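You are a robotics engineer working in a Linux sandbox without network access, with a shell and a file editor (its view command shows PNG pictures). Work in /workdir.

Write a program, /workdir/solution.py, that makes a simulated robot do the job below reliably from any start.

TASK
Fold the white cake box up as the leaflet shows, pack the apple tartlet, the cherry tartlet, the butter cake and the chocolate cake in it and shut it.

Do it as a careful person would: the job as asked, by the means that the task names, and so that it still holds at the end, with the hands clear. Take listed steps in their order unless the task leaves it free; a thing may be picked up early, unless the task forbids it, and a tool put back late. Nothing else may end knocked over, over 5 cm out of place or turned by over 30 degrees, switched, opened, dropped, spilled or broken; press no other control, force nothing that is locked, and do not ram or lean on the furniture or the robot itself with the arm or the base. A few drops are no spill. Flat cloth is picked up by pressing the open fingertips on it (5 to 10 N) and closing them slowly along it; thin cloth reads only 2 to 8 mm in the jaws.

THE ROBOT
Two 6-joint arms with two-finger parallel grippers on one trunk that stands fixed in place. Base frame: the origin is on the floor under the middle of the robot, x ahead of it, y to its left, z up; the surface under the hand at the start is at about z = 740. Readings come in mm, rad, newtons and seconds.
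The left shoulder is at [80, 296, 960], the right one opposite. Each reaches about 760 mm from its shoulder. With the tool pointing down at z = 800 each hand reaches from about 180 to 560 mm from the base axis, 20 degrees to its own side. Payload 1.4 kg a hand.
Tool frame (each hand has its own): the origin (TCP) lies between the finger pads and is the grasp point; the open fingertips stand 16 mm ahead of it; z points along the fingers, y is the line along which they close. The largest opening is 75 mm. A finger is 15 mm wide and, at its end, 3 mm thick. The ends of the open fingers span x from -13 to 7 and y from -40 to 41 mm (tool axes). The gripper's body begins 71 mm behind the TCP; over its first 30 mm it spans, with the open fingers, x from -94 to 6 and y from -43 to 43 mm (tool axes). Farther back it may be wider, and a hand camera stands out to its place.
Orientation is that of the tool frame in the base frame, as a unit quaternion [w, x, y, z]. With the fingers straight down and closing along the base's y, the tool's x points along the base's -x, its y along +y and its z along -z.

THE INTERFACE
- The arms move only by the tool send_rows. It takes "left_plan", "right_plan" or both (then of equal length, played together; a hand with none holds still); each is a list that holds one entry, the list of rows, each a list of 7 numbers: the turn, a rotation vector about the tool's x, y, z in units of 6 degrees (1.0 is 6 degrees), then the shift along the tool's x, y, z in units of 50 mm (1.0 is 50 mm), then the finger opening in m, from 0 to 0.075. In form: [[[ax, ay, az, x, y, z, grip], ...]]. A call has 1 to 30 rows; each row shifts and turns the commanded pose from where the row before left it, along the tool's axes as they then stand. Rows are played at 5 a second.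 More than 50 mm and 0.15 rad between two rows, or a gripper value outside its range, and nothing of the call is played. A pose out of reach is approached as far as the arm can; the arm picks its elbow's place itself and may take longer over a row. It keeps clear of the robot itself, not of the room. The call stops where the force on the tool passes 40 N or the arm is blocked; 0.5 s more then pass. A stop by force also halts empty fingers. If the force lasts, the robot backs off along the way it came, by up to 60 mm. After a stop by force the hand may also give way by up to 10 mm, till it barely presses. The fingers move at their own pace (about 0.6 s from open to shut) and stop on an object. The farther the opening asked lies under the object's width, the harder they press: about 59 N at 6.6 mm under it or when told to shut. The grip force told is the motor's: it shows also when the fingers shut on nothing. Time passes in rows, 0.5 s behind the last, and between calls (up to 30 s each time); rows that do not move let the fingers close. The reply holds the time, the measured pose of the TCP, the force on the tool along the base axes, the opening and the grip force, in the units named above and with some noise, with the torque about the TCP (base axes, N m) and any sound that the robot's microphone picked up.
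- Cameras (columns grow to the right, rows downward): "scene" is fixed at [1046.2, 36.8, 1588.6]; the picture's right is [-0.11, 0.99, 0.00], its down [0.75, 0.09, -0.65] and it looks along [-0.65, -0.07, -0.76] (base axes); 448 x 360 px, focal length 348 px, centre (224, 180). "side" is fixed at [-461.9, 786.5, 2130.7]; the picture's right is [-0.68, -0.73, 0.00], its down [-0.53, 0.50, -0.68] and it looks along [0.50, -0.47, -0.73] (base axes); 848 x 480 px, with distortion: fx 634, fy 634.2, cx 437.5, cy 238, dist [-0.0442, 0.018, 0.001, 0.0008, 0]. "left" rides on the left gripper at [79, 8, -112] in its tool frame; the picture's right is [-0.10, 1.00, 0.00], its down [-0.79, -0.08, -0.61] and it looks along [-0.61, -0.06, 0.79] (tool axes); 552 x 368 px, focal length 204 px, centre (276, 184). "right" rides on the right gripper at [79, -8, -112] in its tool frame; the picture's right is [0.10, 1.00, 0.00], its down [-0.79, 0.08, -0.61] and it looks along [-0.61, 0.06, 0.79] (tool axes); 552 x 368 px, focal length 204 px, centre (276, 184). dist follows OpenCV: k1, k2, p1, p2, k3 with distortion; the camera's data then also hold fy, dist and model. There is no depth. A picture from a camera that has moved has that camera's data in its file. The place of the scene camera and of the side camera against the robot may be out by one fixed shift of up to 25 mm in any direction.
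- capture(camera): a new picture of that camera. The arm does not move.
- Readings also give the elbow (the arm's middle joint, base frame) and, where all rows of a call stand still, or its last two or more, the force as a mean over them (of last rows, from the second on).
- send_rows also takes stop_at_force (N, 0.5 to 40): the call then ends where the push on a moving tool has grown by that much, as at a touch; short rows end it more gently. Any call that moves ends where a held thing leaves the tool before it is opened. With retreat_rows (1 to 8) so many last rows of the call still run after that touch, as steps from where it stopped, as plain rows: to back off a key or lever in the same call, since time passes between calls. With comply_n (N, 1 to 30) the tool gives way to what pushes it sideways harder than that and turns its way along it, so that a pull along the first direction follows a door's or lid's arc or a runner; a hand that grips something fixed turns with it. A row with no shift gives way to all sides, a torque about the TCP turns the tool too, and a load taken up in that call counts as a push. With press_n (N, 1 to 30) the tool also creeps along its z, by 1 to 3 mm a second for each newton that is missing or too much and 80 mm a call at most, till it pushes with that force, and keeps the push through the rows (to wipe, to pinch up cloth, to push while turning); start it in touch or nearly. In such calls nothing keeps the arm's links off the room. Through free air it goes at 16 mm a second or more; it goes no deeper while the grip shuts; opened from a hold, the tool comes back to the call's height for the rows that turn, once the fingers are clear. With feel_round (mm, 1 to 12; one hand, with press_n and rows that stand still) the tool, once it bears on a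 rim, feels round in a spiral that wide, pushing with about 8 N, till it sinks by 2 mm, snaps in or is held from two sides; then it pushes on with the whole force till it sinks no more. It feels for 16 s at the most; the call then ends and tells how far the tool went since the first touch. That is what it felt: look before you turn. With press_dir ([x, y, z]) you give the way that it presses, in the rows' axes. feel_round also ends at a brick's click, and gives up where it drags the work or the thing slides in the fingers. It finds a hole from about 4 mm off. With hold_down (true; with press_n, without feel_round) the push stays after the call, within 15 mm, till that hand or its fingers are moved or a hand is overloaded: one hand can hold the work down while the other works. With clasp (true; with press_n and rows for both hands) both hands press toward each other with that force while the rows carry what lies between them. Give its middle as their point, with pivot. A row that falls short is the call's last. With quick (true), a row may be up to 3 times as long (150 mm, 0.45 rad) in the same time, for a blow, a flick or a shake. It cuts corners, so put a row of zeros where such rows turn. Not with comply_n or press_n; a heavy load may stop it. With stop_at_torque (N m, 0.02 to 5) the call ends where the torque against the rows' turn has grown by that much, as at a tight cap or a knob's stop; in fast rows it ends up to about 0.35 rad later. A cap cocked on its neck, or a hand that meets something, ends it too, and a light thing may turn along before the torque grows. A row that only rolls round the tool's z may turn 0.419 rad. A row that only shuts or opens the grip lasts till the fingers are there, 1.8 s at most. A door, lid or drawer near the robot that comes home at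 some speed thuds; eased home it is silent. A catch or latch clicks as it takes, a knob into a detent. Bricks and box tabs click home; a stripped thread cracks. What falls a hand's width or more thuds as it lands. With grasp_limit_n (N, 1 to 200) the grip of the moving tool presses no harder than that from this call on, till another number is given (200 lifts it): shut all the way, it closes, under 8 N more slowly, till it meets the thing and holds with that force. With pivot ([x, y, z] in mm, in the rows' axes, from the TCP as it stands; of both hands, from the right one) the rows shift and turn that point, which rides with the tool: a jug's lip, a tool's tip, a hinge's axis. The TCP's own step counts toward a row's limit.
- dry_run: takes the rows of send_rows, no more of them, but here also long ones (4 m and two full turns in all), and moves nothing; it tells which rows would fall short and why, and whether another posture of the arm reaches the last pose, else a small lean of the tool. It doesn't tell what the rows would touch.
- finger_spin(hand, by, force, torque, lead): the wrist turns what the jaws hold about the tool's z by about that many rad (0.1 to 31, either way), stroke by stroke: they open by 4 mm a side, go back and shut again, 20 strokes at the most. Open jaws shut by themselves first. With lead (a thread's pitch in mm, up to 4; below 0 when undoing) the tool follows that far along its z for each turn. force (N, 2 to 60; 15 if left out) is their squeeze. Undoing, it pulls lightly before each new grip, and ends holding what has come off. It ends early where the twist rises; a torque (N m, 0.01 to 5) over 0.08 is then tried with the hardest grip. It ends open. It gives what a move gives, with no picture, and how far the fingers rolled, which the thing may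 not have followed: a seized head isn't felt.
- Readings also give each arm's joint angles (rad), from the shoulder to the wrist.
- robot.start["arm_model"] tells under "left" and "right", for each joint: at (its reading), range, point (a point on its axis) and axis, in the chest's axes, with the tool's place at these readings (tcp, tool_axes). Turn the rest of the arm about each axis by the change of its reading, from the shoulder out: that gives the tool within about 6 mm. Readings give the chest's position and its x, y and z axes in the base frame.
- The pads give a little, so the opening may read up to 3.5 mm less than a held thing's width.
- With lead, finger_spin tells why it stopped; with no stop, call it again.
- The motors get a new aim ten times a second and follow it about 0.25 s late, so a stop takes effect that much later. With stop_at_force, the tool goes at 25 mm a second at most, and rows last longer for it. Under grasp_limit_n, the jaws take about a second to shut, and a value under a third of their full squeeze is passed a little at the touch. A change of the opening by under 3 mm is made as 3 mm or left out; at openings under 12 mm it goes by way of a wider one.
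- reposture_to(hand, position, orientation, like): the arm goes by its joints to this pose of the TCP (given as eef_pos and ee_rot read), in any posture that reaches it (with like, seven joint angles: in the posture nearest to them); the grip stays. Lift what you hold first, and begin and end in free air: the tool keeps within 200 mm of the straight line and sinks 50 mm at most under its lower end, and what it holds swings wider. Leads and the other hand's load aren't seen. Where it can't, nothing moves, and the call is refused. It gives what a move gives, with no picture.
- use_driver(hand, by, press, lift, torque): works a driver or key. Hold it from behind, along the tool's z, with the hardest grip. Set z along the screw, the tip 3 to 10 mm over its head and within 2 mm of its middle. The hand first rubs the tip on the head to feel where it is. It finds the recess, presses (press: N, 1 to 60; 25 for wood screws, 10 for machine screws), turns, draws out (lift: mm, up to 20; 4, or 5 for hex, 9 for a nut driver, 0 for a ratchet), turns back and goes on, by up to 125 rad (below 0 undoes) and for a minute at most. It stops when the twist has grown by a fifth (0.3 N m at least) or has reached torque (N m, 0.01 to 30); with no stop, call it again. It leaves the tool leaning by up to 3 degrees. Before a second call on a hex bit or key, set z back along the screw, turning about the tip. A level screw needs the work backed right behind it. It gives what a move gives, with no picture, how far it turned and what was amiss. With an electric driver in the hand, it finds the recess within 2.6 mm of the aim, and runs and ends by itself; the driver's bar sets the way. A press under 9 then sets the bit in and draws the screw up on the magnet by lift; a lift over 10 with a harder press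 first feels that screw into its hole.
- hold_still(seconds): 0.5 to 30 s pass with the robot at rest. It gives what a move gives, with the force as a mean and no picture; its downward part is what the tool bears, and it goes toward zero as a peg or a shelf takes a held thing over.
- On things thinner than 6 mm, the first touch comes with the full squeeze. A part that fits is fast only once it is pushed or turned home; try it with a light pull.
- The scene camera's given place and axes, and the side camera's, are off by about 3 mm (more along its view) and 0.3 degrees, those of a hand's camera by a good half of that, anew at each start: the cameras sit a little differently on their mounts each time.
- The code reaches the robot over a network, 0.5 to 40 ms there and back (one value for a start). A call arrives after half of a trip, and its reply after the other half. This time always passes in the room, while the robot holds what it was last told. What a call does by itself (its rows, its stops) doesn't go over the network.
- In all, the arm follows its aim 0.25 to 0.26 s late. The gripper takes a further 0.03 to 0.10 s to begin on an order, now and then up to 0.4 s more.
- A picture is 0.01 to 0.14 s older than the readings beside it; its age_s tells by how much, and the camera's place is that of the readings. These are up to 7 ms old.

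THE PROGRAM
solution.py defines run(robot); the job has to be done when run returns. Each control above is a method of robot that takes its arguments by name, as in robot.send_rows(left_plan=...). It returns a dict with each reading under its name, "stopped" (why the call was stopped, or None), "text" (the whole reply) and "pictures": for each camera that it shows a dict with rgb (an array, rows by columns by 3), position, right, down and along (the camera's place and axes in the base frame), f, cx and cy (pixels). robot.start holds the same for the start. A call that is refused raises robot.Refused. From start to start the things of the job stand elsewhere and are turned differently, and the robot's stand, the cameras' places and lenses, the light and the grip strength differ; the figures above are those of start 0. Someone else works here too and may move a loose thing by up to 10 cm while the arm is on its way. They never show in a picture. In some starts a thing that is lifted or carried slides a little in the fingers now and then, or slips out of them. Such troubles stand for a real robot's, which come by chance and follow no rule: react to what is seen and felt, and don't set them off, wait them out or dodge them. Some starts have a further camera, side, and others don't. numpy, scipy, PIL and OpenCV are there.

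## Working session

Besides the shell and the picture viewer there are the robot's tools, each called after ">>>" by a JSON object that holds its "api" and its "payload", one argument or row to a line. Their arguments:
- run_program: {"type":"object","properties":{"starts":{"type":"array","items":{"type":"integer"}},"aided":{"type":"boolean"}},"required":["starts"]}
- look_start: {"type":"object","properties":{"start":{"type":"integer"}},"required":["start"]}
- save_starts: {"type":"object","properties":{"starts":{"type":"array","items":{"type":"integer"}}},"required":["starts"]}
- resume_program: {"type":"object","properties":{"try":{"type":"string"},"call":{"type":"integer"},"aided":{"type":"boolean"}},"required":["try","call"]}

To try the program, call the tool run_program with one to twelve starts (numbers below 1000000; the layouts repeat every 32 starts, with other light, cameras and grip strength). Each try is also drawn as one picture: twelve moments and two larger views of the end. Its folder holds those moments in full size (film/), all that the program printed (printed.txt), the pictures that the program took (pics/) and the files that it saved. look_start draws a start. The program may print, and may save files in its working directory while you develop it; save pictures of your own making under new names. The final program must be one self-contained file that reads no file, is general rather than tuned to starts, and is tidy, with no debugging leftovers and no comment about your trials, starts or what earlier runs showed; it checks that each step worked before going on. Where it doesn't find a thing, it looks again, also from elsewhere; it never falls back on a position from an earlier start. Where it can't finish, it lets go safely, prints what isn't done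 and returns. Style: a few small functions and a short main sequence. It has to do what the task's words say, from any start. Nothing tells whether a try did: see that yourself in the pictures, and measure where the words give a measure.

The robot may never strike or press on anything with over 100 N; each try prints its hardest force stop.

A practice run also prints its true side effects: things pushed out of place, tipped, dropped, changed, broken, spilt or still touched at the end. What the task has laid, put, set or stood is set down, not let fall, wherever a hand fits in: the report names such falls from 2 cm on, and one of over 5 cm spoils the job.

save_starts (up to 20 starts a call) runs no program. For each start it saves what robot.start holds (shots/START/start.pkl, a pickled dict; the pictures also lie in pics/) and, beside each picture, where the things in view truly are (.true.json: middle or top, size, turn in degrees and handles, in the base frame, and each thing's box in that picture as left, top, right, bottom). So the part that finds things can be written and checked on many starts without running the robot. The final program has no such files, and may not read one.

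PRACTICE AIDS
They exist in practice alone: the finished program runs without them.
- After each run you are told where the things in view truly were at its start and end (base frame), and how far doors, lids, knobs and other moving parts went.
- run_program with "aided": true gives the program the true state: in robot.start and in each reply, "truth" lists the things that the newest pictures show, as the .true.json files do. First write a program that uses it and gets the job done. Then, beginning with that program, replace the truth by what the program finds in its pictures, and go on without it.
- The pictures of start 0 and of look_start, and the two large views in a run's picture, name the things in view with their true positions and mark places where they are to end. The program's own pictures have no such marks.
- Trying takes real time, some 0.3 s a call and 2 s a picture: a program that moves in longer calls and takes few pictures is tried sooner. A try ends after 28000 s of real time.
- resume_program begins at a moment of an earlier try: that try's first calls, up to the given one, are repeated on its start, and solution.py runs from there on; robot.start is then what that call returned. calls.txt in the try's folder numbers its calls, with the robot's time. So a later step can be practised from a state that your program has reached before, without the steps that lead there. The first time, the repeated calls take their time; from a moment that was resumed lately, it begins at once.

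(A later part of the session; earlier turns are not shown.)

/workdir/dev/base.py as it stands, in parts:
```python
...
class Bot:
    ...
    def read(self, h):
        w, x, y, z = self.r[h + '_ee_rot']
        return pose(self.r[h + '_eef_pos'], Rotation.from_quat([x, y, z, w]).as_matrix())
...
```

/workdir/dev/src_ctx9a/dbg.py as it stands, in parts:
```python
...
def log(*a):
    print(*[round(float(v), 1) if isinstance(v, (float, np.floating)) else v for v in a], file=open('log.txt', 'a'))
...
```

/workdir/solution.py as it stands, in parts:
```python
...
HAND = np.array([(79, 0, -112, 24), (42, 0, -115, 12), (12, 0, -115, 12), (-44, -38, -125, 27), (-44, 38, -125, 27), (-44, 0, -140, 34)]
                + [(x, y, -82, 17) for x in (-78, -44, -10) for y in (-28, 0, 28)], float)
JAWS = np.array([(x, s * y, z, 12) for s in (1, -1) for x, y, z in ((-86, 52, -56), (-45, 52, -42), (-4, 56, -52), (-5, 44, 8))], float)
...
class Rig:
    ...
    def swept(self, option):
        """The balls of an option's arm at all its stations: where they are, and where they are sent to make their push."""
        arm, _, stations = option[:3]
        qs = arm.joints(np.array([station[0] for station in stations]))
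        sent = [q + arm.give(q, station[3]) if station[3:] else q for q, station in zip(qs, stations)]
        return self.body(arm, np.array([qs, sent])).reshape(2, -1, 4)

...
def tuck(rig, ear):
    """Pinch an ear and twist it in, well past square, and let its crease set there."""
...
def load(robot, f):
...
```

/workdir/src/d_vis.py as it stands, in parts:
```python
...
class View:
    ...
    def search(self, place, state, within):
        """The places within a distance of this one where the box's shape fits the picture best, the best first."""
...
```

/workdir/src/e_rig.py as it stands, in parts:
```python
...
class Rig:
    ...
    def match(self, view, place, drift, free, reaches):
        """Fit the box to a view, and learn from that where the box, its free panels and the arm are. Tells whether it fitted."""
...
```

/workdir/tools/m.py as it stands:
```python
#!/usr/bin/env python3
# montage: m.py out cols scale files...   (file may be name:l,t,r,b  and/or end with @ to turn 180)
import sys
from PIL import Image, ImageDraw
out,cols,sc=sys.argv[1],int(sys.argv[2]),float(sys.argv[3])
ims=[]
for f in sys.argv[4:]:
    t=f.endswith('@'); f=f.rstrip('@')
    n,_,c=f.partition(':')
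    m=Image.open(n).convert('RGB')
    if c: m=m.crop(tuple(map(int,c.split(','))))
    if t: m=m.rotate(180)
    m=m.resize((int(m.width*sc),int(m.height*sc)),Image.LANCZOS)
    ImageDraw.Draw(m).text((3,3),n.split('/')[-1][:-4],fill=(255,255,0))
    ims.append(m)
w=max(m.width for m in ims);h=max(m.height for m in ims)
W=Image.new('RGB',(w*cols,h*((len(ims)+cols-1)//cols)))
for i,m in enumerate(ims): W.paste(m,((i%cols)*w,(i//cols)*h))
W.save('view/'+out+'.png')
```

```bash
cd /workdir && for s in 1 2 3 4 6 7 10 11 13; do echo == $s; grep -v -E "^SAVED|RESYNC|survey" runs/048_start$s/log.txt | awk '/^STEP/{p=($2=="pry")} p' | grep -E " (top|pried) |plan pry" | tools/F 170 | head -6; done
```

```text
== 1
plan pry up the right side ('left', 0.0) ('right', (0.0))
 35 top off [0.1 -0.8 -5.7] [-0.3 0 0 ] F [-7.2 -0.9 1.1] w 45.4 2.3 | [436 -36 796 -68 39.] bac=11.9 fro=3.6 ls=7.6 rs=39.1
 39 pried off [-1.4 -2.9 -1.1] [-0.6 0.2 -0.2] F [1.4 0.9 -1.1] w 45.1 0.1 | [428 -18 742 -68 0.] rs=9.0
plan pry up the left side ('right', 2.0) ('left', (0.0))
 51 top off [-7.6 -0.3 -1.1] [-0.2 0.6 -0.1] F [4 -2.2 0.9] w 45.1 1.6 | [422 -1 793 -68 37.] bac=11.0 fro=3.7 ls=36.6 rs=36.8
 55 pried off [-1.4 0.3 0.8] [-0.1 0.2 -0.3] F [-0.4 0.7 -0.3] w 44.8 0.0 | [428 -18 742 -68 0.] ls=11.3 rs=16.5
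== 2
plan pry up the right side ('left', 0.0) ('right', (4.0))
 34 top off [25.6 -2.5 -0.1] [0.5 -4.6 -0.8] F [-0.9 -1.7 -0.3] w 45.0 0.1 | [473 198 746 -70 3.] rs=2.8
 38 pried off [0.4 -4.4 -0.6] [-0.6 -0.3 -0.2] F [0.6 0.1 -0.2] w 45.0 0.0 | [469 194 742 -70 0.] rs=8.9
plan pry up the left side ('right', 11.5) ('left', (0.0))
 51 top off [1.2 -6.9 -12.8] [-2.1 -0.7 0.4] F [6.2 -3.1 1.1] w 45.8 2.0 | [463 208 790 -71 34.] bac=9.9 fro=2.9 ls=33.6 rs=33.1
 55 pried off [-0.7 -0.5 -3.5] [-0.2 -0.2 0.3] F [-0.3 0 -1.1] w 45.3 0.0 | [468 195 742 -71 0.] ls=10.2 rs=14.6
== 3
plan pry up the right side ('left', 0.0) ('right', (0.0))
 33 top off [-2.7 -3.3 -5.5] [-0.7 0.2 0.2] F [-7.5 -0.3 1.5] w 45.6 2.8 | [415 -105 796 -67 39.] bac=11.7 fro=3.3 ls=6.5 rs=38.4
 37 pried off [-1.8 -1.3 -0.2] [-0 0.1 -0.2] F [-0.6 -0.7 -1.2] w 45.0 0.1 | [407 -88 742 -67 0.] rs=12.1
plan pry up the left side ('right', 2.0) ('left', (0.0))
 48 top off [-3.4 -2.4 -8.9] [-0.8 1.1 -0.4] F [3.3 -2.2 0.2] w 45.0 2.1 | [400 -73 792 -68 35.] bac=10.6 fro=1.9 ls=35.3 lw=4.1 rs=37.3
 52 pried off [-0.1 -2.4 -2.9] [-0.3 0.3 -0.1] F [0.2 0 -0.9] w 44.7 0.1 | [406 -88 741 -68 0.] ls=10.7 rs=17.5
== 4
plan pry up the right side ('right', 3.8) ('left', (0.0))
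 33 top off [0.9 12.7 -16.7] [3.5 1 0.6] F [-6.1 3.6 1.4] w 45.4 2.1 | [467 91 799 95 41.] bac=12.9 fro=3.8 ls=6.6 rs=41.1
 37 pried off [0.5 4.3 -1.5] [0.7 -0.1 0.2] F [0.8 -0.8 0.1] w 45.0 0.2 | [468 69 742 96 0.] rs=9.1
plan pry up the left side ('left', 0.0) ('right', (0.0))
 48 top off [-3 0.7 -8.7] [0.3 0.6 -0.1] F [5.1 3 1.6] w 45.0 1.8 | [470 55 789 95 33.] bac=9.7 fro=1.8 ls=32.9 lw=3.6 rs=44.4
 52 pried off [0.4 2.7 0.3] [0.1 0 -0.1] F [0.3 0.7 -0.1] w 44.6 0.0 | [468 69 742 95 0.] ls=9.7 rs=20.0
== 6
plan pry up the right side ('left', 0.0) ('right', (0.0))
 33 top off [2 -1.8 -3.3] [-0.7 -0.4 0.1] F [-6.3 -2.2 1.9] w 45.5 2.8 | [401 -41 796 -102 39.] bac=12.1 fro=4.0 ls=6.8 rs=39.3
 37 pried off [2 -1.4 0.8] [-0.4 -0.5 0.2] F [0.3 -0.1 -0.3] w 44.9 0.1 | [405 -21 742 -102 0.] rs=8.8
plan pry up the left side ('right', 0.0) ('left', (0.0))
 48 top off [-2.1 0.3 -8 ] [-0.1 0.1 -0.2] F [5 -2.3 0.7] w 45.8 1.4 | [408 -4 792 -102 36.] bac=10.6 fro=3.5 ls=35.5 rs=34.4
 52 pried off [0.9 -1.1 0.3] [-0.2 -0.1 -0.2] F [-0.7 0.3 -1.1] w 45.5 0.1 | [405 -20 742 -102 0.] ls=10.9 rs=14.9
== 7
plan pry up the right side ('left', 5.8) ('right', (0.0))
 34 top off [0.4 -4.1 -5.4] [-1 0.1 -0.5] F [-7.3 -3.6 0.8] w 45.4 2.8 | [453 -113 796 -99 39.] bac=11.9 fro=3.3 ls=6.4 rs=38.8
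 38 pried off [-0.4 -1.3 -1.4] [-0.3 -0.1 -0.2] F [1 -1.9 0.1] w 45.1 0.1 | [455 -94 742 -99 0.] rs=12.2
plan pry up the left side ('right', 11.5) ('left', (0.0))
 49 top off [-5.3 -3.3 -8.2] [-0.8 0.5 0.7] F [5.3 -0.2 1.1] w 44.8 1.6 | [457 -77 793 -100 36.] bac=10.9 fro=3.7 ls=36.1 rs=35.6
 53 pried off [-2 1.8 -0.2] [0.5 -0.1 -0.1] F [-0.5 0.1 -0.8] w 44.6 0.0 | [453 -93 742 -99 0.] ls=10.9 rs=17.1
== 10
plan pry up the right side ('left', 0.0) ('right', (0.0))
 33 top off [-0.7 -3.4 -4.5] [-0.7 -0.1 0.2] F [-5.8 -0.4 0.8] w 45.6 2.7 | [383 43 795 -112 38.] bac=11.6 fro=1.7 ls=7.8 lid=4.9 rs=38.0 rw=4.8
 37 pried off [1.4 0 -1.4] [-0.4 -0.5 -0.1] F [0.2 0.7 -0.9] w 44.9 0.0 | [390 61 741 -112 0.] rs=8.8
plan pry up the left side ('right', 0.0) ('left', (0.0))
 48 top off [0.7 1.5 -10.3] [0.2 -0.8 -0.3] F [7 -1.6 -0.3] w 45.6 2.0 | [396 76 791 -112 35.] bac=10.3 fro=3.4 ls=34.8 rs=32.0
 52 pried off [2.5 -2 -0.4] [-0.2 -0.2 -0 ] F [-0.3 0.1 -0.9] w 45.2 0.0 | [390 61 741 -112 0.] ls=10.7 rs=13.9
== 11
plan pry up the right side ('left', 1.0) ('right', (0.0))
 34 top off [3.3 -1.8 -2.9] [-0.3 -0.9 -0 ] F [-5.7 -3.6 1 ] w 45.6 2.5 | [446 49 797 -96 40.] bac=12.3 fro=3.3 ls=6.7 rs=39.9
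 38 pried off [-0.1 -3.6 -3 ] [-0.9 -0.5 0.1] F [0.4 1 -0.6] w 45.1 0.0 | [443 65 742 -97 0.] rs=9.1
plan pry up the left side ('right', 0.0) ('left', (0.0))
 49 top off [-2.3 0.1 -11.1] [-0.1 0.1 -0.1] F [6.4 -2.9 0.2] w 45.6 1.8 | [444 81 791 -97 35.] bac=10.2 fro=3.2 ls=34.7 rs=32.1
 53 pried off [1 0.1 2.1] [0.1 0.2 -0.3] F [-0.1 0.7 -0.4] w 45.4 0.0 | [440 66 742 -97 0.] ls=10.9 rs=13.9
== 13
plan pry up the right side ('left', 0.0) ('right', (0.0))
 34 top off [0.2 -0 -6.1] [0 -0.3 0.1] F [-7.3 -1.3 1.4] w 45.6 1.9 | [474 -12 797 -60 39.] bac=12.0 fro=4.4 ls=7.8 rs=39.3
 38 pried off [0.6 -2.8 -1 ] [-0.5 -0.3 -0.5] F [0 0 -0.3] w 45.1 0.1 | [463 5 742 -60 0.] rs=9.3
plan pry up the left side ('right', 3.8) ('left', (0.0))
 51 top off [-3 -5.8 -13.7] [-1.6 0.5 0.3] F [4.6 0.6 0.7] w 45.1 2.2 | [455 18 789 -61 33.] bac=9.7 fro=2.0 ls=33.0 lw=3.6 rs=43.9
 55 pried off [-0.1 0 3.2] [-0.1 -0.3 0.3] F [0 0.4 -0.5] w 44.5 0.1 | [462 6 742 -60 0.] ls=10.4 rs=19.5
```

```bash
cd /workdir
python3 - <<'E'
import glob,re
for d in sorted(glob.glob('runs/048_*'), key=lambda d:int(d.split('start')[1])):
    L=open(d+'/log.txt').read().splitlines(); cur=None
    for l in L:
        if l.startswith('STEP'):
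            if cur: print(cur)
            cur = d.split('start')[1]+' '+l.split()[2][0]+' ' if l.split()[1]=='bend' else None
            side = l.split()[2][0] if cur else None
        if cur is None: continue
        if l.startswith('plan bend'): cur+=re.sub(r"[a-z]{2,} ",'',l[9:]).replace('np.float64','').replace("'",'').replace(' ','')+' '
        m=re.match(r'\s+at ([\d.]+) force ([\d.]+) lag ([-\d.]+)',l)
        if m: cur+=f'{float(m[1]):.0f}:{m[2]}/{m[3]} '
        if ' bent ' in l or ' set ' in l:
            a=dict(re.findall(r'(\w+)=([-\d.]+)',l))
            if ' bent ' in l: cur+='| off'+re.search(r'off (\[[^]]*\])',l)[1].replace('  ',' ')
            cur+=f" {a.get(side+'s')},{a.get(side+'fe',0)},{a.get(side+'be',0)}"
        m=re.search(r'side:([-\d.]+)/',l)
        if m and 'seen' not in cur: cur+=' seen '+m[1]
    if cur: print(cur)
E
```

```text
1 r (right,5.8)(left,(6.0)) 56:4.3/-0.9 88:4.3/-0.2 116:4.3/-0.3 136:4.1/0.1 160:4.2/4.1 160:6.6/3.2 160:8.6/2.8 | off[ 7.6 -5.3 4.6] 144.7,-22.4,-22.3 87.9,-17.9,-17.9 seen 88.7
1 l (left,4.8)(right,(1.8)) 56:4.3/-0.7 88:4.3/-0.4 116:4.3/-0.3 136:4.1/0.3 160:4.3/3.7 160:6.5/2.9 160:8.2/2.6 | off[-7.3 -0.6 4.9] 143.6,-19.5,-19.5 86.7,-12.9,-12.8 seen 89.3
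2 r (right,9.5)(left,(1.0)) 56:4.3/-0.3 88:4.3/-0.4 116:4.3/-0.6 136:4.0/0.3 160:4.1/2.1 160:5.4/1.8 160:6.5/1.7 | off[11.1 -4.3 4.9] 143.3,-19.3,-19.3 86.2,-11.6,-11.6 seen 89.1
2 l (left,3.0)(right,(7.0)) 56:4.3/-0.6 88:4.3/-0.5 116:4.3/-0.7 136:3.9/0.8 160:4.4/3.2 160:6.3/2.7 160:8.0/2.3 | off[-0.2 1.9 6. ] 139.6,-10.0,-10.0 83.3,-1.9,-1.9 seen 88.3
3 r (right,7.8)(left,(5.0)) 56:4.3/-0.8 88:4.3/-0.8 116:4.3/-0.6 136:3.9/-0.6 160:3.6/4.1 160:6.0/3.1 160:7.9/2.1 | off[ 4.7 -8.2 2.4] 147.3,-28.2,-28.2 92.4,-35.9,-35.9 seen 90.8
3 l (left,2.0)(right,(1.0)) 56:4.3/0.0 88:4.3/-1.0 116:4.3/-0.9 136:3.8/0.4 160:4.0/4.7 160:6.8/3.8 160:9.1/3.2 | off[-2.4 -1.6 6.2] 147.5,-29.8,-29.8 92.5,-35.6,-36.0 seen 90.4
4 r (left,2.0)(right,(2.6)) 56:4.3/-0.2 88:4.3/0.5 116:4.6/0.1 136:4.7/0.4 160:4.9/3.2 160:6.8/2.8 160:8.5/2.3 | off[12. -0.  2.5] 143.1,-18.1,-18.1 86.4,-12.3,-12.3 seen 86.0
4 l (right,13.5)(left,(1.0)) 56:4.3/-0.2 88:4.3/-1.0 116:4.3/-1.1 136:3.6/0.3 160:3.8/2.1 160:5.1/2.1 160:6.3/1.9 | off[-18.4 -3.3 -0.2] 139.7,-10.5,-10.5 83.1,0,0 seen 79.8
6 r (right,1.0)(left,(2.0)) 56:4.3/-0.6 88:4.3/-0.9 116:4.3/-0.6 136:3.9/-0.1 160:3.9/4.7 160:6.7/3.8 160:8.9/3.1 | off[4.2 1. 5.4] 144.7,-22.2,-22.2 87.1,-14.5,-14.5 seen 87.1
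6 l (left,1.0)(right,(1.0)) 56:4.3/-0.2 88:4.3/-0.3 116:4.3/-0.6 136:3.9/0.2 160:4.0/3.7 160:6.2/3.1 160:8.1/2.7 | off[-5.7 0.2 6.8] 141.7,-14.4,-14.3 84.9,-8.1,-8.1 seen 89.2
6 r (right,5.8)(left,(5.0)) 59:4.3/-0.6 87:4.3/0.4 119:4.5/0.4 139:4.8/-0.4 155:4.5/-0.4 | off[ 1.5 -2.5 -2.2] 89.7,0,88.3 89.7,0,88.3
6 l (left,0.0)(right,(2.8)) 59:4.3/0.1 87:4.3/-0.9 119:4.3/-0.9 139:3.8/0.5 155:4.0/-0.2 | off[3.5 1.2 0.9] 89.7,0,88.6 89.7,0,88.6
7 r (right,11.5)(left,(7.7)) 56:4.3/-0.7 88:4.3/-0.6 116:4.3/-1.5 136:3.4/-0.5 160:3.1/3.2 160:5.0/2.3 160:6.4/0.5 | off[ 2. -7.  0.1] 157.0,-63.8,-63.7 93.7,-38.4,-39.6 seen 89.6
7 l (left,6.8)(right,(1.0)) 56:4.3/-0.2 88:4.3/-0.3 116:4.3/-0.3 136:4.1/-0.2 160:4.0/2.5 160:5.5/2.1 160:6.8/1.7 | off[-7.1 -4.1 5.2] 141.1,-13.5,-13.4 84.3,-5.6,-5.6 seen 85.8
9 r (right,9.5)(left,(2.9)) 56:4.3/-0.3 88:4.3/0.4 116:4.6/-0.7 136:4.1/-0.3 160:4.0/1.9 160:5.1/1.6 160:6.1/1.4 | off[ 13.9 -10.2  0.4] 143.6,-20.2,-20.1 85.7,-10.9,-10.9 seen 86.3
9 l (left,4.8)(right,(1.8)) 56:4.3/-0.4 88:4.3/-0.8 116:4.3/-0.7 136:3.9/0.4 160:4.1/4.0 160:6.5/3.1 160:8.4/2.5 | off[-3.8 5.  5. ] 147.3,-28.9,-28.9 89.7,-25.3,-24.0 seen 89.2
10 r (right,1.0)(left,(2.5)) 56:4.3/-0.6 88:4.3/-0.8 116:4.3/-0.8 136:3.8/0.6 160:4.2/4.0 160:6.6/3.3 160:8.6/2.8 | off[2.7 2. 5.8] 144.5,-22.2,-22.2 86.7,-13.2,-13.2 seen 90.2
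10 l (left,3.0)(right,(1.0)) 56:4.3/0.0 88:4.3/-0.8 116:4.3/-0.6 136:3.9/0.2 160:4.0/3.4 160:6.1/3.0 160:7.9/2.4 | off[-4.3 2.  6.3] 142.3,-15.8,-15.7 85.1,-8.9,-8.9 seen 87.2
11 r (right,1.0)(left,(6.4)) 56:4.3/-0.6 88:4.3/-0.7 116:4.3/-0.5 136:4.0/0.1 160:4.1/2.1 160:5.3/1.8 160:6.4/1.6 | off[2.2 0.5 4.7] 138.2,-7.3,-7.3 82.2,0,0 seen 90.7
11 l (left,3.0)(right,(1.0)) 56:4.3/-0.6 88:4.3/-0.6 116:4.3/0.9 136:4.9/1.3 160:5.6/-3.0 | off[-18.9  2.5 -17.6] 66.5,0,0 43.4,0,0 seen 88.0
11 l (left,1.0)(right,(2.4)) 56:4.3/-1.6 88:4.3/-1.2 116:4.3/-1.0 136:3.7/-0.2 160:3.6/2.3 160:5.0/1.9 160:6.1/1.7 | off[-6.1 -1.5 3.2] 138.3,-7.6,-7.5 82.3,0,0 seen 89.0
12 r (right,4.8)(left,(5.5)) 56:4.3/-0.8 88:4.3/-0.4 116:4.3/0.1 136:4.4/1.4 160:5.2/-0.9 | off[ 22.8  7.9 -12.5] 69.7,0,0 39.2,0,0 seen 88.0
12 r (right,11.5)(left,(1.6)) 56:4.3/-1.2 88:4.3/-1.2 116:4.3/-1.6 136:3.3/-1.5 160:2.4/1.5 | off[ 7.2 -10.1  2.4] 137.4,-5.8,-5.8 81.5,0,0 seen 92.5
12 l (left,0.0)(right,(6.1)) 56:4.3/-0.4 88:4.3/-1.1 116:4.3/-1.7 136:3.3/-0.2 160:3.2/3.1 160:5.0/2.0 160:6.2/1.9 | off[-0.7 4.3 4.9] 143.0,-18.5,-18.5 85.0,-8.8,-8.8 seen 87.6
12 l (left,1.0)(right,(1.0)) 88:4.3/-4.9 116:4.3/-5.3 136:1.1/-0.5 160:0.8/-1.0 | off[-5.4 2.1 -4.6] 85.0,-8.8,-8.8 70.4,-8.8,-8.8 seen 88.0
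12 l (left,1.0)(right,(1.0)) 88:4.3/-4.9 116:4.3/-5.3 136:1.1/-0.0 160:1.1/-1.2 | off[-4.9 1.7 -4.8] 85.0,-8.8,-8.8 71.9,-8.8,-8.8 seen 88.0
12 l (left,1.0)(right,(1.0)) 88:4.3/-5.0 116:4.3/-4.9 136:1.3/-0.6 160:1.0/-1.0 | off[-5.6 -0.5 -4.6] 85.0,-8.8,-8.8 70.7,-8.8,-8.8 seen 88.0
12 l (left,1.0)(right,(1.0)) 88:4.3/-6.0 116:4.3/-6.3 136:0.5/-0.5 160:0.2/0.6 | off[0.7 2.3 2. ] 85.0,-8.8,-8.8 75.9,-8.8,-8.8 seen 87.9
13 r (right,4.8)(left,(4.7)) 56:4.3/-0.3 88:4.3/0.0 116:4.3/-0.3 136:4.1/-0.5 160:3.8/1.2 | off[14.1 -0.4 0.3] 136.9,-4.4,-4.4 81.0,0,0 seen 88.9
13 l (left,6.8)(right,(1.8)) 56:4.3/-0.5 88:4.3/-1.2 116:4.3/-1.6 136:3.3/-0.7 160:2.9/4.3 160:5.5/3.6 160:7.6/2.9 | off[3.1 0.3 9.2] 145.6,-25.0,-24.9 87.8,-17.5,-17.6 seen 86.7
```

```bash
cd /workdir && awk '/^STEP/{n++} n==4' runs/048_start11/log.txt | tools/F 230 | head -14; echo; awk '/^STEP/{n++} n==6' runs/048_start12/log.txt | tools/F 230 | head -14; awk '/^STEP/{n++} n==8' runs/048_start12/log.txt | tools/F 230 | tail -9
```

```text
STEP bend left side 170.2
plan bend the left side ('left', 3.0) ('right', (1.0))
 look79 187 208 245 [1.2 -0.7 2.3 -0.3 -0.2 -0.4] 
 look82 128 133 217 [-2.4 0.3 0.8 -0 -0.2 -0.2] 
 84 edge off [3.2 -1.8 -0.7] [-0.5 0.1 -0 ] F [-4.3 0.3 3.6] w 45.1 1.6 | [443 69 741 -95 0.] ls=12.6 rs=82.2
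 at 56.0 force 4.3 lag -0.6
 at 88.0 force 4.3 lag -0.6
 at 116.0 force 4.3 lag 0.9
 at 136.0 force 4.9 lag 1.3
 at 160.0 force 5.6 lag -3.0
 90 bent 3.8 off [-18.9 2.5 -17.6] [0.7 4.5 0 ] F [-5 -1.2 4 ] w 45.1 1.2 | [447 59 741 -100 0.] ls=66.5 rs=82.2
 95 set off [-1.4 -0.5 -2.8] [-0.3 0.8 -0.2] F [0.6 0.3 -1.5] w 44.8 0.1 | [447 58 742 -101 0.] ls=43.4 rs=82.1
 look96 109 117 250 [1.8 -13 -10.8 -2 3.3 -3.7] left side:88.0/43.4 
TROUBLE the left side is not seen to stay up

STEP bend right side 348.3
plan bend the right side ('right', 4.8) ('left', (5.5))
 look150 92 107 200 [-0.9 -2.5 2.1 -0.2 -0.6 0.2] 
 look155 161 182 224 [-4.6 0.4 -1.8 -0.1 0.3 -0.1] 
 157 edge off [-7.5 -0.4 -0.7] [-0.9 0.3 0.2] F [3.2 -0.2 -0.6] w 45.6 0.9 | [442 -99 741 -58 0.] ls=10.0 rs=25.0
 at 56.0 force 4.3 lag -0.8
 at 88.0 force 4.3 lag -0.4
 at 116.0 force 4.3 lag 0.1
 at 136.0 force 4.4 lag 1.4
 at 160.0 force 5.2 lag -0.9
 163 bent 4.7 off [22.8 7.9 -12.5] [1.9 -5.4 -0.4] F [4.6 0.4 1.5] w 45.6 2.8 | [442 -85 741 -52 0.] ls=10.0 rs=69.7
 168 set off [-3.6 -0.1 -2.7] [-0.1 -0.2 0 ] F [-0.5 -0.5 -1.6] w 45.2 0.0 | [441 -83 742 -51 0.] ls=10.0 rs=39.2
 look169 106 126 251 [4.5 -11.4 -12.4 -2.3 -5.5 3.4] right side:88.0/39.2 
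TROUBLE the right side is not seen to stay up
 at 160.0 force 5.0 lag 2.0
 at 160.0 force 6.2 lag 1.9
 226 bent 7.4 off [-0.7 4.3 4.9] [0.3 0.1 0.7] F [-4 0.8 9.8] w 44.4 0.0 | [434 -80 741 -55 0.] lbe=-18.5 lfe=-18.5 ls=143.0 rs=81.5
 231 set off [-2.5 1.5 -2 ] [-0.3 0.4 0.1] F [0.7 0.1 -0.9] w 44.8 0.0 | [433 -81 742 -55 0.] lbe=-8.8 lfe=-8.8 ls=85.0 rs=81.5
 look232 91 105 316 [-0.9 -3.7 -0.9 -0.2 0.8 -0.6] left side:87.6/85.0 
TROUBLE the left side is not seen to stay up
 look238 153 184 269 [6.9 0.2 0.9 -0.1 -0.8 0.5] left side:77.9/85.0 
 look245 173 214 296 [-3 3.8 5.7 0.1 1.1 -0.5] left side:70.8/85.0 
survey [429.9 -76.7 -54.6] [433 -81 742 -55 0.] low 3 tall 3
```

```bash
cd /workdir && for s in 2 4 6 7 13; do echo == $s; awk '/^STEP/{p=($2=="tip_forward"||$2=="roll_over"||$2=="lock"); if($2=="lock")k++} p && k<2' runs/048_start$s/log.txt | grep -E "^plan [rt]|tipped|down|rolled|squeezed|standing|pressed|locked|TROUB" | sed -E 's/[lr]be=[-0-9.]+ //g; s/oF \[[^]]*\]//' | tools/F 215 | head -12; done
```

```text
== 2
plan tip the box forward ('left', (0.0)) ('right', (4.2))
 256 tipped off [-0.1 4 5.2] [0.1 0.4 0.4] F [-1.4 1.5 -2.1] w 1.6 54.9 | [346 -11 784 -13 34.] fro=33.7 lfe=91.6 ls=89.7 rfe=90.0 rs=86.6
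 263 down off [-1.3 -0.8 0.5] [-0.5 0.5 -0.1] F [-0.4 0.1 -0.3] w 33.9 0.0 | [339 -3 742 -15 0.] fro=11.7 lfe=91.6 ls=83.8 rfe=90.0 rs=86.6
TROUBLE the front is not seen to stay up
TROUBLE no good place for the box
TROUBLE no good place for the box
TROUBLE no good place for the box
TROUBLE no good place for the box
== 4
plan tip the box forward ('left', (0.0)) ('right', (3.5))
 229 tipped off [-1.2 -0.5 3.6] [-0.3 -0.5 -0.3] F [-0.8 1.5 -2.5] w 2.1 50.2 | [385 -20 800 -50 46.] fro=40.5 lfe=90.6 ls=79.8 rfe=86.0 rs=85.7 top=5.9
 236 down off [-2.6 -0.1 -0.6] [-0.2 0.1 -0.2] F [0 -0.9 -0.5] w 34.1 0.1 | [401 -5 742 -50 0.] fro=20.1 lfe=90.6 ls=81.0 rfe=86.0 rs=85.6
plan roll the front wall over ('right', 3.8) ('left', (5.9))
 247 rolled off [4.7 -0 -3.5] [-0.2 -0.9 -0.7] F [-0.2 3.2 4.4] w 47.8 1.4 | [401 -6 741 -50 0.] fro=87.0 inn=26.8 lfe=91.7 ls=91.1 rfe=90.4 rs=90.4 top=93.4
 249 down off [3.8 -0.3 -1.2] [-0.2 -0.7 -0.7] F [0.1 -0.8 5.3] w 36.5 3.3 | [402 -6 741 -50 0.] fro=90.5 inn=47.8 lfe=90.6 ls=90.2 rfe=90.1 rs=90.1 top=97.6
 251 squeezed off [5.3 2.4 -0.6] [0.1 -1 -0.4] F [0.9 0 -1 ] w 9.0 17.9 | [404 -5 741 -50 0.] fro=90.0 inn=108.3 lfe=89.6 ls=88.4 rfe=89.6 rs=88.4 top=71.9
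 255 standing 0 off [5.8 0.8 0.5] [0 -1.1 -0.3] F [1.3 0.2 -0.1] w 23.8 0.1 | [404 -5 742 -50 0.] fro=51.9 inn=62.8 lfe=87.8 ls=84.8 rfe=87.0 rs=87.0 top=52.4
 261 pressed off [-8.6 0.6 -3.5] [0.3 1.4 -0.5] F [-0.5 0 32.2] w 0.0 37.7 | [404 -5 741 -50 0.] fro=52.6 inn=73.6 lfe=90.1 ls=90.2 rfe=88.5 rs=90.4 top=49.2
 264 locked 0 off [-1 1.2 3.5] [0.5 0.1 -0.4] F [4 -0 0.7] w 0.0 37.8 | [404 -5 742 -50 0.] fro=51.7 inn=63.4 lfe=91.7 ls=83.6 rfe=87.0 rs=87.0 top=49.5
== 6
plan tip the box forward ('left', (0.0)) ('right', (4.5))
 204 tipped off [0.6 -2.3 3.3] [-0.5 -0.8 -0.1] F [-2.3 0.2 -1.6] w 2.0 52.4 | [396 -18 797 -51 45.] fro=41.6 lfe=89.4 ls=87.8 rfe=89.7 rs=86.6 top=4.1
 211 down off [-1.1 -1.1 -1.8] [-0.4 -0.1 0.2] F [-0.4 -0.5 -0.8] w 34.2 0.1 | [411 -5 742 -51 0.] fro=20.7 lfe=89.4 ls=85.5 rfe=89.7 rs=86.6
plan roll the front wall over ('right', 0.0) ('left', (4.6))
 233 rolled off [2.1 -0.7 -5 ] [-0.4 -0.5 -0.3] F [0.3 2.9 3.8] w 48.1 1.9 | [391 -28 741 -41 0.] fro=87.3 inn=20.4 lfe=89.9 ls=89.9 rfe=89.9 rs=89.9 top=96.4
 236 down off [3.6 11.6 -1.3] [2.5 -0.8 -0.3] F [0.2 2.4 0 ] w 36.2 3.2 | [402 -19 742 -41 0.] fro=88.2 inn=50.6 lfe=89.5 ls=89.8 rfe=89.5 rs=89.9 top=95.1
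 238 squeezed off [3.2 14.1 -1.7] [3.1 -0.8 -0.6] F [1.2 1.9 -2.9] w 8.7 52.4 | [403 -16 743 -41 1.] fro=89.7 inn=104.3 lfe=89.6 ls=88.8 rfe=89.6 rs=88.9 top=76.1
 242 standing 0 off [0.4 0.7 0.3] [0.8 -0.1 -0.1] F [0.1 -0.9 -0.8] w 23.8 0.2 | [397 -21 742 -41 0.] fro=89.6 inn=102.1 lfe=89.6 ls=88.8 rfe=89.6 rs=88.8 top=76.8
 251 pressed off [-1.9 -1.8 -5.8] [-0.1 0.3 -0 ] F [-0.4 -0.7 29.6] w 0.0 39.8 | [397 -21 742 -41 0.] fro=90.0 inn=89.5 lfe=89.8 ls=89.2 rfe=89.8 rs=89.2 top=89.6 heard=click, click
 254 locked 2 off [-0.2 -0.2 0.6] [0.4 0.1 -0.1] F [0.5 -0.5 -0.7] w 0.0 40.6 | [397 -21 742 -41 0.] fro=89.4 inn=89.4 lfe=89.6 ls=89.2 rfe=89.6 rs=89.2 top=89.7
== 7
plan tip the box forward ('left', (0.0)) ('right', (5.6))
 275 tipped off [0.7 -1 1.6] [-0.5 -0.4 -0.3] F [-2 0.3 -0.9] w 1.9 59.7 | [394 -16 799 -50 46.] fro=40.1 lfe=90.3 ls=85.0 rfe=88.0 rs=89.9 top=6.1
 282 down off [-0.9 -2.3 -3.7] [-0.5 -0 -0.2] F [0.3 -1.6 -1.6] w 34.0 0.0 | [409 -2 742 -50 0.] fro=19.8 lfe=90.3 ls=84.8 rfe=88.0 rs=89.9
plan roll the front wall over ('right', 3.8) ('left', (1.0))
 304 rolled off [-0.5 -2.4 -7.9] [-0.5 0.5 -0.6] F [1.3 2 4.9] w 48.6 1.1 | [395 -74 741 -40 0.] fro=88.6 inn=27.3 lfe=91.2 ls=90.6 rfe=89.5 rs=90.0 top=97.7
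 306 down off [-2 1 -2.2] [0.1 0.8 -0.6] F [0.5 -2.5 4.1] w 35.9 2.3 | [395 -74 741 -40 0.] fro=89.5 inn=49.1 lfe=90.8 ls=90.6 rfe=89.6 rs=90.1 top=97.3
 308 squeezed off [-0.4 1.8 -1.3] [0.2 0.3 -0.4] F [0.5 0.2 0.2] w 8.9 26.9 | [395 -73 741 -40 0.] fro=90.2 inn=108.9 lfe=89.8 ls=88.4 rfe=89.7 rs=90.1 top=71.3
 312 standing 0 off [-0.1 -0.4 -3 ] [-0.4 0.3 0.2] F [-0.6 -0.6 -1.2] w 23.8 0.0 | [395 -73 742 -40 0.] fro=89.7 inn=108.2 lfe=89.6 ls=88.4 rfe=89.6 rs=90.1 top=69.8
 320 pressed off [-3 -4.3 -4.5] [-1 1 0.1] F [1.8 -0.5 32.1] w 0.0 46.1 | [395 -73 741 -40 0.] fro=89.7 inn=107.4 lfe=89.6 ls=88.4 rfe=89.6 rs=90.1 top=70.5
 323 locked 0 off [0.5 1.2 -1.4] [0.1 0.3 0.1] F [1.2 2.6 -0.6] w 0.0 46.0 | [395 -73 742 -40 0.] fro=89.7 inn=107.4 lfe=89.6 ls=88.4 rfe=89.6 rs=90.1 top=70.2
== 13
plan tip the box forward ('left', (0.0)) ('right', (4.2))
 203 tipped off [0.1 1.7 1.1] [0.1 -0.9 -0.2] F [-0.8 3.3 -3 ] w 2.0 52.1 | [327 -14 797 -14 46.] fro=44.0 lfe=91.6 ls=85.8 rfe=89.7 rs=81.2 top=2.5
 210 down off [-0.3 1.3 -0.7] [0.1 -0.5 -0.3] F [0.1 -0.3 -0.6] w 34.2 0.0 | [330 6 742 -15 0.] fro=22.1 lfe=91.6 ls=83.1 rfe=89.7 rs=81.2
TROUBLE the front is not seen to stay up
plan roll the front wall over ('right', 0.0) ('left', (1.0))
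 238 rolled off [-0 1.6 5.1] [0.3 -0.4 -0.6] F [2.7 3.4 9.2] w 47.9 0.9 | [330 6 741 -15 0.] fro=91.4 inn=22.8 lfe=112.0 ls=90.8 rfe=112.0 rs=90.8 top=77.2
 240 down off [-0.6 -1.3 35.8] [-0.1 0.4 -0.5] F [0.2 -5.6 22.2] w 37.4 7.6 | [330 6 741 -15 0.] fro=87.1 inn=30.0 lfe=105.0 ls=91.8 rfe=104.6 rs=91.8 top=79.7
 242 squeezed off [-0.7 0.3 29.6] [0.2 0.2 0.1] F [0.3 -3.3 15.7] w 8.5 27.7 | [330 6 741 -15 0.] fro=90.5 inn=111.8 lfe=90.0 ls=88.9 rfe=90.0 rs=88.3 top=68.1
 246 standing 0 off [1.1 -1.2 0.4] [-0.4 -0.1 -0.1] F [-0.1 0.2 -0.1] w 23.5 0.2 | [330 7 742 -15 0.] fro=52.2 inn=65.1 lfe=88.2 ls=83.0 rfe=87.4 rs=81.5 top=44.4
 252 pressed off [-3.3 2.8 -5.3] [0.3 0.2 0.1] F [-0.7 0.1 27.8] w 0.0 40.3 | [330 7 741 -15 0.] fro=56.0 inn=80.8 lfe=93.0 ls=90.1 rfe=92.5 rs=90.1 top=41.8
 255 locked 0 off [-0.8 2.1 1 ] [-0.4 -0.2 0.4] F [-1 -0.7 -0.1] w 0.0 39.9 | [330 7 742 -15 0.] fro=52.0 inn=65.1 lfe=92.4 ls=83.1 rfe=90.7 rs=81.5 top=42.8
```

```bash
cd /workdir && awk '/^STEP/{n++} n==5||n==6' runs/048_start10/log.txt | tools/F 260 | head -24; grep -h STOP runs/048_start11/log.txt | head -2; grep -h -E "STOP|SHORT" runs/048_start13/log.txt | cut -c1-250; awk '/^STEP/{n++} n==9||n==10' runs/048_start13/log.txt | grep -E "look|survey|behind" | tools/F 200; ls runs/048_start10 | head -8; cat tools/dry.py
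```

```text
STEP tuck right front ear 207.7
plan fold the right front ear ('right', 8.8) ('left', (0.0))
 look101 118 145 199 [1.8 1.9 1.2 -0 0 -0.2] 
 look104 121 130 180 [-0.1 1.6 0.5 0 -0.1 -0.1] right front ear:-14.0/-13.2 right side:90.0/86.7 
 107 pinched off [2.1 2.7 0 ] [0.6 -0.7 0.1] F [1.8 0.1 -0.2] w 2.0 52.1 | [391 61 743 -112 1.] lbe=-8.9 ls=85.0 rbe=-13.2 rfe=49.7 rs=89.6
SHORT row 8 (row 8: the arm would meet the other arm; short by 2.0 mm
TROUBLE an arm was stopped
SHORT row 3 (row 3: the arm would meet the other arm; short by 18.0 mm
 look118 249 273 364 [5 -4.4 -4.7 0.1 0.6 -0.6] right front ear:50.0/36.7 
 look124 140 196 274 [-3.3 -0.5 0 0 0.5 -0.3] right front ear:49.9/36.7 
survey [397.5 58.9 -114.6] [401 61 742 -113 0.] low 3 tall 5
STEP tuck right front ear 284.4
plan fold the right front ear ('right', (3.8)) ('left', (1.0))
 look132 110 116 167 [-0.6 -1 -0.5 -0.2 -0.1 0.1] 
SHORT row 21 (row 21: the arm would meet the other arm; short by 13.0 mm
TROUBLE the right arm was stopped on its way
 look142 223 248 337 [-0.5 1 2.1 0.1 -0.4 0.2] right front ear:49.9/36.6 
 look148 145 195 276 [-0.1 -0.5 -0.8 -0 0.2 -0.1] right front ear:50.0/36.6 
survey [396.4 57.2 -114.3] [400 60 742 -113 0.] low 3 tall 5
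STOP stopped in row 13 (left hand): the arm was blocked (hand on something outside); the commanded pose is now the measured one
STOP stopped in row 13 (left hand): the arm was blocked (hand on something outside); the commanded pose is now the measured one
SHORT row 11 (row 11: the arm would meet the robot's body; short by 9.0 mm
 look195 162 173 224 [3.3 0.3 4.5 0.2 0.1 -0.4] 
 look198 43 50 158 [3.4 1.9 1.1 0.1 0.1 0.6] left side:84.9/83.0 
 look211 24 29 150 none
 look217 183 203 270 [-1.2 1.2 2.9 0.1 0 -0.2] front:17.5/22.1 top:4.4/1.4 inner:-0.7/0.2 
 look225 122 139 213 [1.4 3.3 2.6 0 0.2 -0.3] front:20.7/22.1 top:9.5/1.4 inner:-0.5/0.2 
survey [322.5 3.4 -15.1] [330 6 742 -15 0.] low 2 tall 2
 look231 104 129 255 [0.7 -1 -1.4 -0.2 0.3 -0 ] 
 look234 75 82 189 [0.9 -1.2 -0.4 0 -0.3 0.2] front:18.0/22.1 
 235 behind off [-2.8 -0.9 0.9] [-0.6 0.4 -0.1] F [1.3 0.5 0.9] w 11.7 0.0 | [330 6 741 -15 0.] fro=22.1 lbe=88.1 lfe=91.6 ls=83.0 rbe=88.9 rfe=89.7 rs=81.2
 look247 36 47 227 [1.5 -0.9 -0.5 0.1 -0.2 0.1] 
01.pkl
02.pkl
03.pkl
04.pkl
05.pkl
06.pkl
07.pkl
08.pkl
"""Run solution.run without physics: python3 tools/dry.py [-v] [-see] layouts...   (-see: with drawn pictures and the real vision code)"""
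import sys, time, pickle, json, glob, os, io, contextlib
os.environ['OMP_NUM_THREADS'] = os.environ['OPENBLAS_NUM_THREADS'] = '1'
sys.path.insert(0, '/workdir')
import numpy as np, cv2, solution as S
cv2.setNumThreads(0)
from multiprocessing import Pool
CHARTS = pickle.load(open('/workdir/shots/charts.pkl', 'rb'))
V, SEE = '-v' in sys.argv, '-see' in sys.argv
NAMES = 'apple tartlet', 'cherry tartlet', 'butter cake', 'chocolate cake'
class Fake:
    Refused = Exception
    def __init__(self, n):
        self.n, self.start = n, pickle.load(open(f'/workdir/shots/{n}/start.pkl', 'rb'))
        self.start['truth'] = [t for f in glob.glob(f'/workdir/shots/{n}/pics/*.true.json') for t in json.load(open(f))['things']]
        th = {t['name']: t for t in self.start['truth']}; b = th['white cake box']
        self.place = np.array([*b['centre'][:2], b['yaw']]); self.cakes = [np.array(th[k]['centre']) for k in NAMES]
        self.t = 0; self.pics = 0; self.held = None
    def hold_still(self, seconds): self.t += seconds; return {}
    def hear(self, *a): pass
    def capture(self, camera):
        rig = Fake.rig; self.pics += 1
        arm = {a.name: a for a in rig.arms}.get(camera, rig.arms[0]); p = dict(self.start['pictures'][arm.name])
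        mount = S.inv(S.Arm(self.start, arm.name).read) @ S.View(p).pose; C = arm.read @ mount
        p.update(position=C[:3, 3], right=C[:3, 0], down=C[:3, 1], along=C[:3, 2])
        v = S.View(p); v.pose = arm.true() @ mount; img = np.zeros_like(p['rgb']); img[:] = 105, 130, 165
        for b in CHARTS[self.n % 32][2]:
            T = S.inv(np.r_[b[:, :4], [[0, 0, 0, 1]]]); img[S.draw(v.shape, [[v.pixels(S.apply(T, (b[:, 4] - 4) * [[1, 1, -.5], [1, -1, -.5], [-1, -1, -.5], [-1, 1, -.5]]))]]) > 0] = 190, 130, 70
        img[v.silhouette(rig.box if rig.table is not None else S.on_table(*self.place), rig.angles) > 0] = 190
        for c in self.cakes:
            a = np.linspace(0, 6.28, 30); P = np.vstack([c + np.c_[25.5 * np.cos(a), 25.5 * np.sin(a), 0 * a + z] for z in (-9, 9)])
            if S.apply(S.inv(v.pose), P)[:, 2].min() > 30: cv2.fillPoly(img, [cv2.convexHull(np.int32(v.pixels(P) * 8))], (110, 45, 20), shift=3)
        p['rgb'] = img
        return {'pictures': {camera: p}}
def play(self, plans, **o):
    r = getattr(self.robot, 'r', self.robot); Fake.rig = self
    for arm, steps in plans.items():
        for q, g, p in steps:
            if arm.slack(q) < -8: raise S.Trouble(f'out of reach {arm.name} {np.degrees(q).round()} ' + '<'.join(f.name for f in __import__('traceback').extract_stack()[::-1][2:6]))
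            q = np.clip(q, *arm.range.T)
            arm.aim = arm.q = q; arm.grip = g; arm.width = max(g, 2.2)
            if o.get('grasp_limit_n', 99) < 9 and g < 30 and not r.held:
                d = [np.linalg.norm(c - arm.true()[:3, 3]) for c in r.cakes]
                if min(d) < 20: r.held = arm, int(np.argmin(d)), S.apply(S.inv(arm.true()), r.cakes[int(np.argmin(d))])
            if r.held and r.held[0] is arm:
                r.cakes[r.held[1]] = S.apply(arm.true(), r.held[2]); arm.width = max(g, 50)
                if g > 52: r.held = None
        arm.read = arm.chain(arm.q)
    r.t += 0.2 * len(steps) + 0.5; self.reply = {}; self.clicks += 2
    return True
S.Rig.play = play
S.Rig.hear = lambda *a: None
real_chart = S.chart
def chart(rig, views):
    if SEE: real_chart(rig, views)
    r = getattr(rig.robot, 'r', rig.robot); rig.table, tall, rig.low = CHARTS[r.n % 32]
    rig.tall = [b for b in tall if S.room(np.array([[350, 0, 800, 0]]), [b]) < 480 and -b[:, :3].T[0] @ b[:, 3] > 330]
S.chart = chart
if SEE: S.PRIED = 10
if not SEE:
    class Blind: fitted = True
    S.Rig.look = S.Rig.search = lambda *a, **k: Blind
    S.Rig.confirm = lambda rig, arm, panel, *a: rig.angles.update({panel: {S.PRIED: 10}.get(rig.angles[panel], min(rig.angles[panel], 87 if 'side' in panel else 96))})
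    def survey(rig, *a):
        r = getattr(rig.robot, 'r', rig.robot); r.t += 25; r.pics += 4
        if rig.table is None: rig.place = r.place
        Fake.rig = rig; rig.reply = {}; rig.clear()
        chart(rig, [])
    S.survey = survey
    def snap(rig, arm):
        r = getattr(rig.robot, 'r', rig.robot)
        class V: cakes = staticmethod(lambda p: [(1, -k, c + 9 * S.Z) for k, c in enumerate(r.cakes) if np.linalg.norm(c - p) < 100])
        rig.last = V
        return V
    S.Rig.snap = snap
S.peek = S.cheat = S.save = S.record = S.note_views = S.note_cake = S.true_cakes = lambda *a, **k: None
def one(n):
    out = []
    S.log = lambda *a: out.append(' '.join(str(round(float(v))) if isinstance(v, (float, np.floating)) else str(v) for v in a) + f' @{time.time() - t:.0f}') if str(a[0]).startswith(('plan', 'TROUBLE')) else None
    def withdraw(rig): raise S.Trouble(out[-1][8:] + ' after ' + ' '.join(([o for o in out if o.startswith('plan')] or ['-'])[-1].split('(')[0].split()[1:]) + f' at {rig.place.round()}')
    S.withdraw = withdraw
    r = Fake(n); t = time.time(); os.chdir('/tmp'); text = io.StringIO()
    try:
        with contextlib.redirect_stdout(text): S.run(r)
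        end = text.getvalue().strip().replace('\n', ' / ') or 'ok'
    except S.Trouble as e: end = 'TROUBLE ' + str(e)
    return f'{n}: {end} sim {r.t:.0f}s cpu {time.time() - t:.0f}s moves {sum(o.startswith("plan move [") for o in out)}' + (''.join('\n    ' + o for o in out) if V else '')
if __name__ == '__main__':
    ns = [int(a) for a in sys.argv[1:] if a[0] != '-'] or range(32)
    if '-p' in sys.argv:
        import cProfile, pstats, signal
        def stop(*a): raise S.Trouble('time')
        signal.signal(signal.SIGALRM, stop); signal.alarm(150)
        cProfile.run('print(one(ns[0]))', '/tmp/prof'); pstats.Stats('/tmp/prof').sort_stats('cumtime').print_stats(38); sys.exit()
    with Pool(2) as p:
        for line in p.imap(one, ns): print(line, flush=True)
```

```bash
cd /workdir && ls runs/048_start10 | grep -v pkl; sed -n 105,110p runs/048_start10/calls.txt | cut -c1-300; head -50 tools/fitcol3.py; cat > /tmp/a.py <<'E'
import sys; sys.path.insert(0,'/workdir')
from solution import *
import solution as S
S.log=lambda *a: print(*a)
rig=load(None,'048_start10/05')
class Done(Exception): pass
real=S.arrange
def arr(rig,what,plan,wishes):
    found=plan(0); grasp,hold=found
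    a,b=rig.swept(grasp)[1],rig.swept(hold)[1]
    n=len(a)//len(grasp[2]); m=len(b)//len(hold[2])
    print(n,m,len(JAWS),len(HAND))
    d=cdist(a[:,:3],b[:,:3])-a[:,3:]-b[:,3]
    for st in range(len(grasp[2])):
        D=d[st*n:(st+1)*n, -m:]; k=np.argsort(D.ravel())[:4]
        print(st,[(int(i//m),int(i%m),round(D.ravel()[i])) for i in k])
    raise Done
S.arrange=arr
try: tuck(rig,'right front ear')
except Done: pass
E
python3 /tmp/a.py
```

```text
calls.txt
film
film.png
log.txt
pics
printed.txt
solution.py
105 227.2 s send_rows
106 230.1 s send_rows
107 230.1 s capture
108 232.3 s send_rows
109 233.4 s send_rows
110 235.4 s send_rows
import sys; sys.path.insert(0,'/workdir')
from solution import *
from scipy.optimize import least_squares
pairs,body=pickle.load(open('/tmp/col.pkl','rb'))
def frames(T,P,w):
    across=unit(np.cross(Z,(P[3]-P[0])*[1,1,0]))
    fr=lambda o,x:pose(o,np.c_[unit(x),across,np.cross(unit(x),across)])
    return np.array([fr(P[3],P[3]-P[2]),fr(P[3],P[4]-P[3]),T])
FA=np.array([frames(*p[0],p[2][0]) for p in pairs]);FB=np.array([frames(*p[1],p[2][1]) for p in pairs]);FC=np.array([frames(*b[0],b[1]) for b in body])
def fit(init,fixed):
    I=np.array(init,float); fi=I[:,0].astype(int); mir=(I[:,2]!=0); Fx=np.array(fixed,float)
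    def balls(F,x):
        x=x.reshape(-1,4).copy(); x[~mir,1]=0
        m=x[mir].copy(); m[:,1]*=-1
        f=np.r_[fi,fi[mir],Fx[:,0].astype(int)]; b=np.r_[x,m,Fx[:,1:]]
        G=F[:,f]; return np.einsum('nkij,kj->nki',G[...,:3,:3],b[:,:3])+G[...,:3,3],b[:,3]
    def smin(D,t):
        m=D.min(1); return m-t*np.log(np.exp(-(D-m[:,None])/t).sum(1))
    def res(x,t):
        a,r=balls(FA,x);b,_=balls(FB,x)
        D=(np.linalg.norm(a[:,:,None]-b[:,None],axis=3)-r[:,None]-r).reshape(len(a),-1)
        c,_=balls(FC,x); d=np.stack([c[...,0]-165,np.abs(c[...,2]-820.5)-30.5],-1)
        E=np.linalg.norm(np.maximum(d,0),axis=2)+np.minimum(d.max(2),0)-r
        return np.r_[smin(D,t),0.5*smin(E,t),(x-I[:,1:].ravel())*0.05]
    x=I[:,1:].ravel()
    for t in (4,0.5):
        r=least_squares(res,x,args=(t,),loss='soft_l1',f_scale=5,max_nfev=40); x=r.x
    print(np.percentile(r.fun[:len(FA)],[0,2,25,50,75,98,100]),np.percentile(2*r.fun[len(FA):len(FA)+len(FC)],[0,2,25,50,75,98,100]))
    print([(int(f),*map(int,b.round())) for f,b in zip(fi,x.reshape(-1,4))])
links=[(1,70,0,0,34),(1,60,0,70,30),(1,83,0,72,30),(1,0,0,0,48),(0,-32,0,8,41),(0,-97,0,30,36),(0,-162,0,37,42),(0,-232,0,30,60)]
fit([(2,85,0,-115,15),(2,-50,0,-135,35),(2,-70,35,-60,30),(2,-20,35,-55,30),(2,-10,20,0,25)],links)
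fit([(2,85,0,-115,15),(2,-50,0,-135,35),(2,-45,20,-55,55),(2,-10,20,0,25)],links)
fit([(2,85,0,-115,15),(2,-50,0,-135,35),(2,-70,35,-60,30),(2,-20,35,-55,30),(2,-10,20,0,25),(2,-50,20,-20,25),(2,40,0,-110,10)],links)
36 36 8 15
0 [(25, 30, 51), (24, 30, 53), (25, 29, 60), (24, 29, 65)]
1 [(24, 30, 53), (25, 30, 58), (24, 29, 66), (25, 29, 68)]
2 [(24, 30, 36), (24, 29, 43), (25, 30, 44), (25, 29, 47)]
3 [(24, 30, 35), (25, 30, 40), (24, 29, 41), (25, 29, 42)]
4 [(24, 30, 35), (25, 29, 39), (24, 29, 39), (25, 30, 39)]
5 [(24, 30, 37), (25, 29, 38), (24, 29, 39), (25, 30, 41)]
6 [(4, 8, 32), (5, 8, 34), (24, 29, 39), (25, 29, 39)]
7 [(4, 8, 29), (24, 29, 41), (25, 29, 44), (24, 30, 44)]
```

```bash
cd /workdir && awk '/^STEP/{n++} n==9' runs/048_start12/log.txt | tools/F 230 | head -8; n=$(awk '/^STEP/{n++} n==9' runs/048_start12/log.txt | grep " edge " | awk '{print $1}'); ls runs/048_start12/pics | awk -v n=$n '{k=substr($1,1,3)+0; if (k>=n-3 && k<=n+8 && /png/) print}'
```

```text
STEP bend left side 572.1
plan bend the left side ('left', 1.0) ('right', (1.0))
 look251 232 299 359 [2.4 0.1 1.3 -0.1 -0.3 0.2] 
 look254 85 102 296 [-0.6 -0.3 0.7 0 0.2 -0 ] 
 256 edge off [-1 1.4 -5.2] [0.2 0 0.4] F [-1.8 -0.1 0.2] w 44.8 0.0 | [433 -81 741 -55 0.] lbe=-8.8 lfe=-8.8 ls=85.0 rs=81.5
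 at 88.0 force 4.3 lag -4.9
 at 116.0 force 4.3 lag -5.3
 at 136.0 force 1.1 lag -0.5
253_right.png
256_left.png
258_left.png
```

```bash
cd /workdir && ls runs/048_start12/pics | grep png | sed -n '/^25[0-9]/p;/^26[0-9]/p' | tr '\n' ' '; python3 tools/m.py a 3 0.8 runs/048_start12/pics/256_left.png runs/048_start12/pics/258_left.png runs/048_start12/pics/26[0-4]_left.png
```

```text
253_right.png 256_left.png 258_left.png 266_left.png Traceback (most recent call last):
  File "/workdir/tools/m.py", line 10, in <module>
    m=Image.open(n).convert('RGB')
      ~~~~~~~~~~^^^
    fp = builtins.open(filename, "rb")
FileNotFoundError: [Errno 2] No such file or directory: 'runs/048_start12/pics/26[0-4]_left.png'
```

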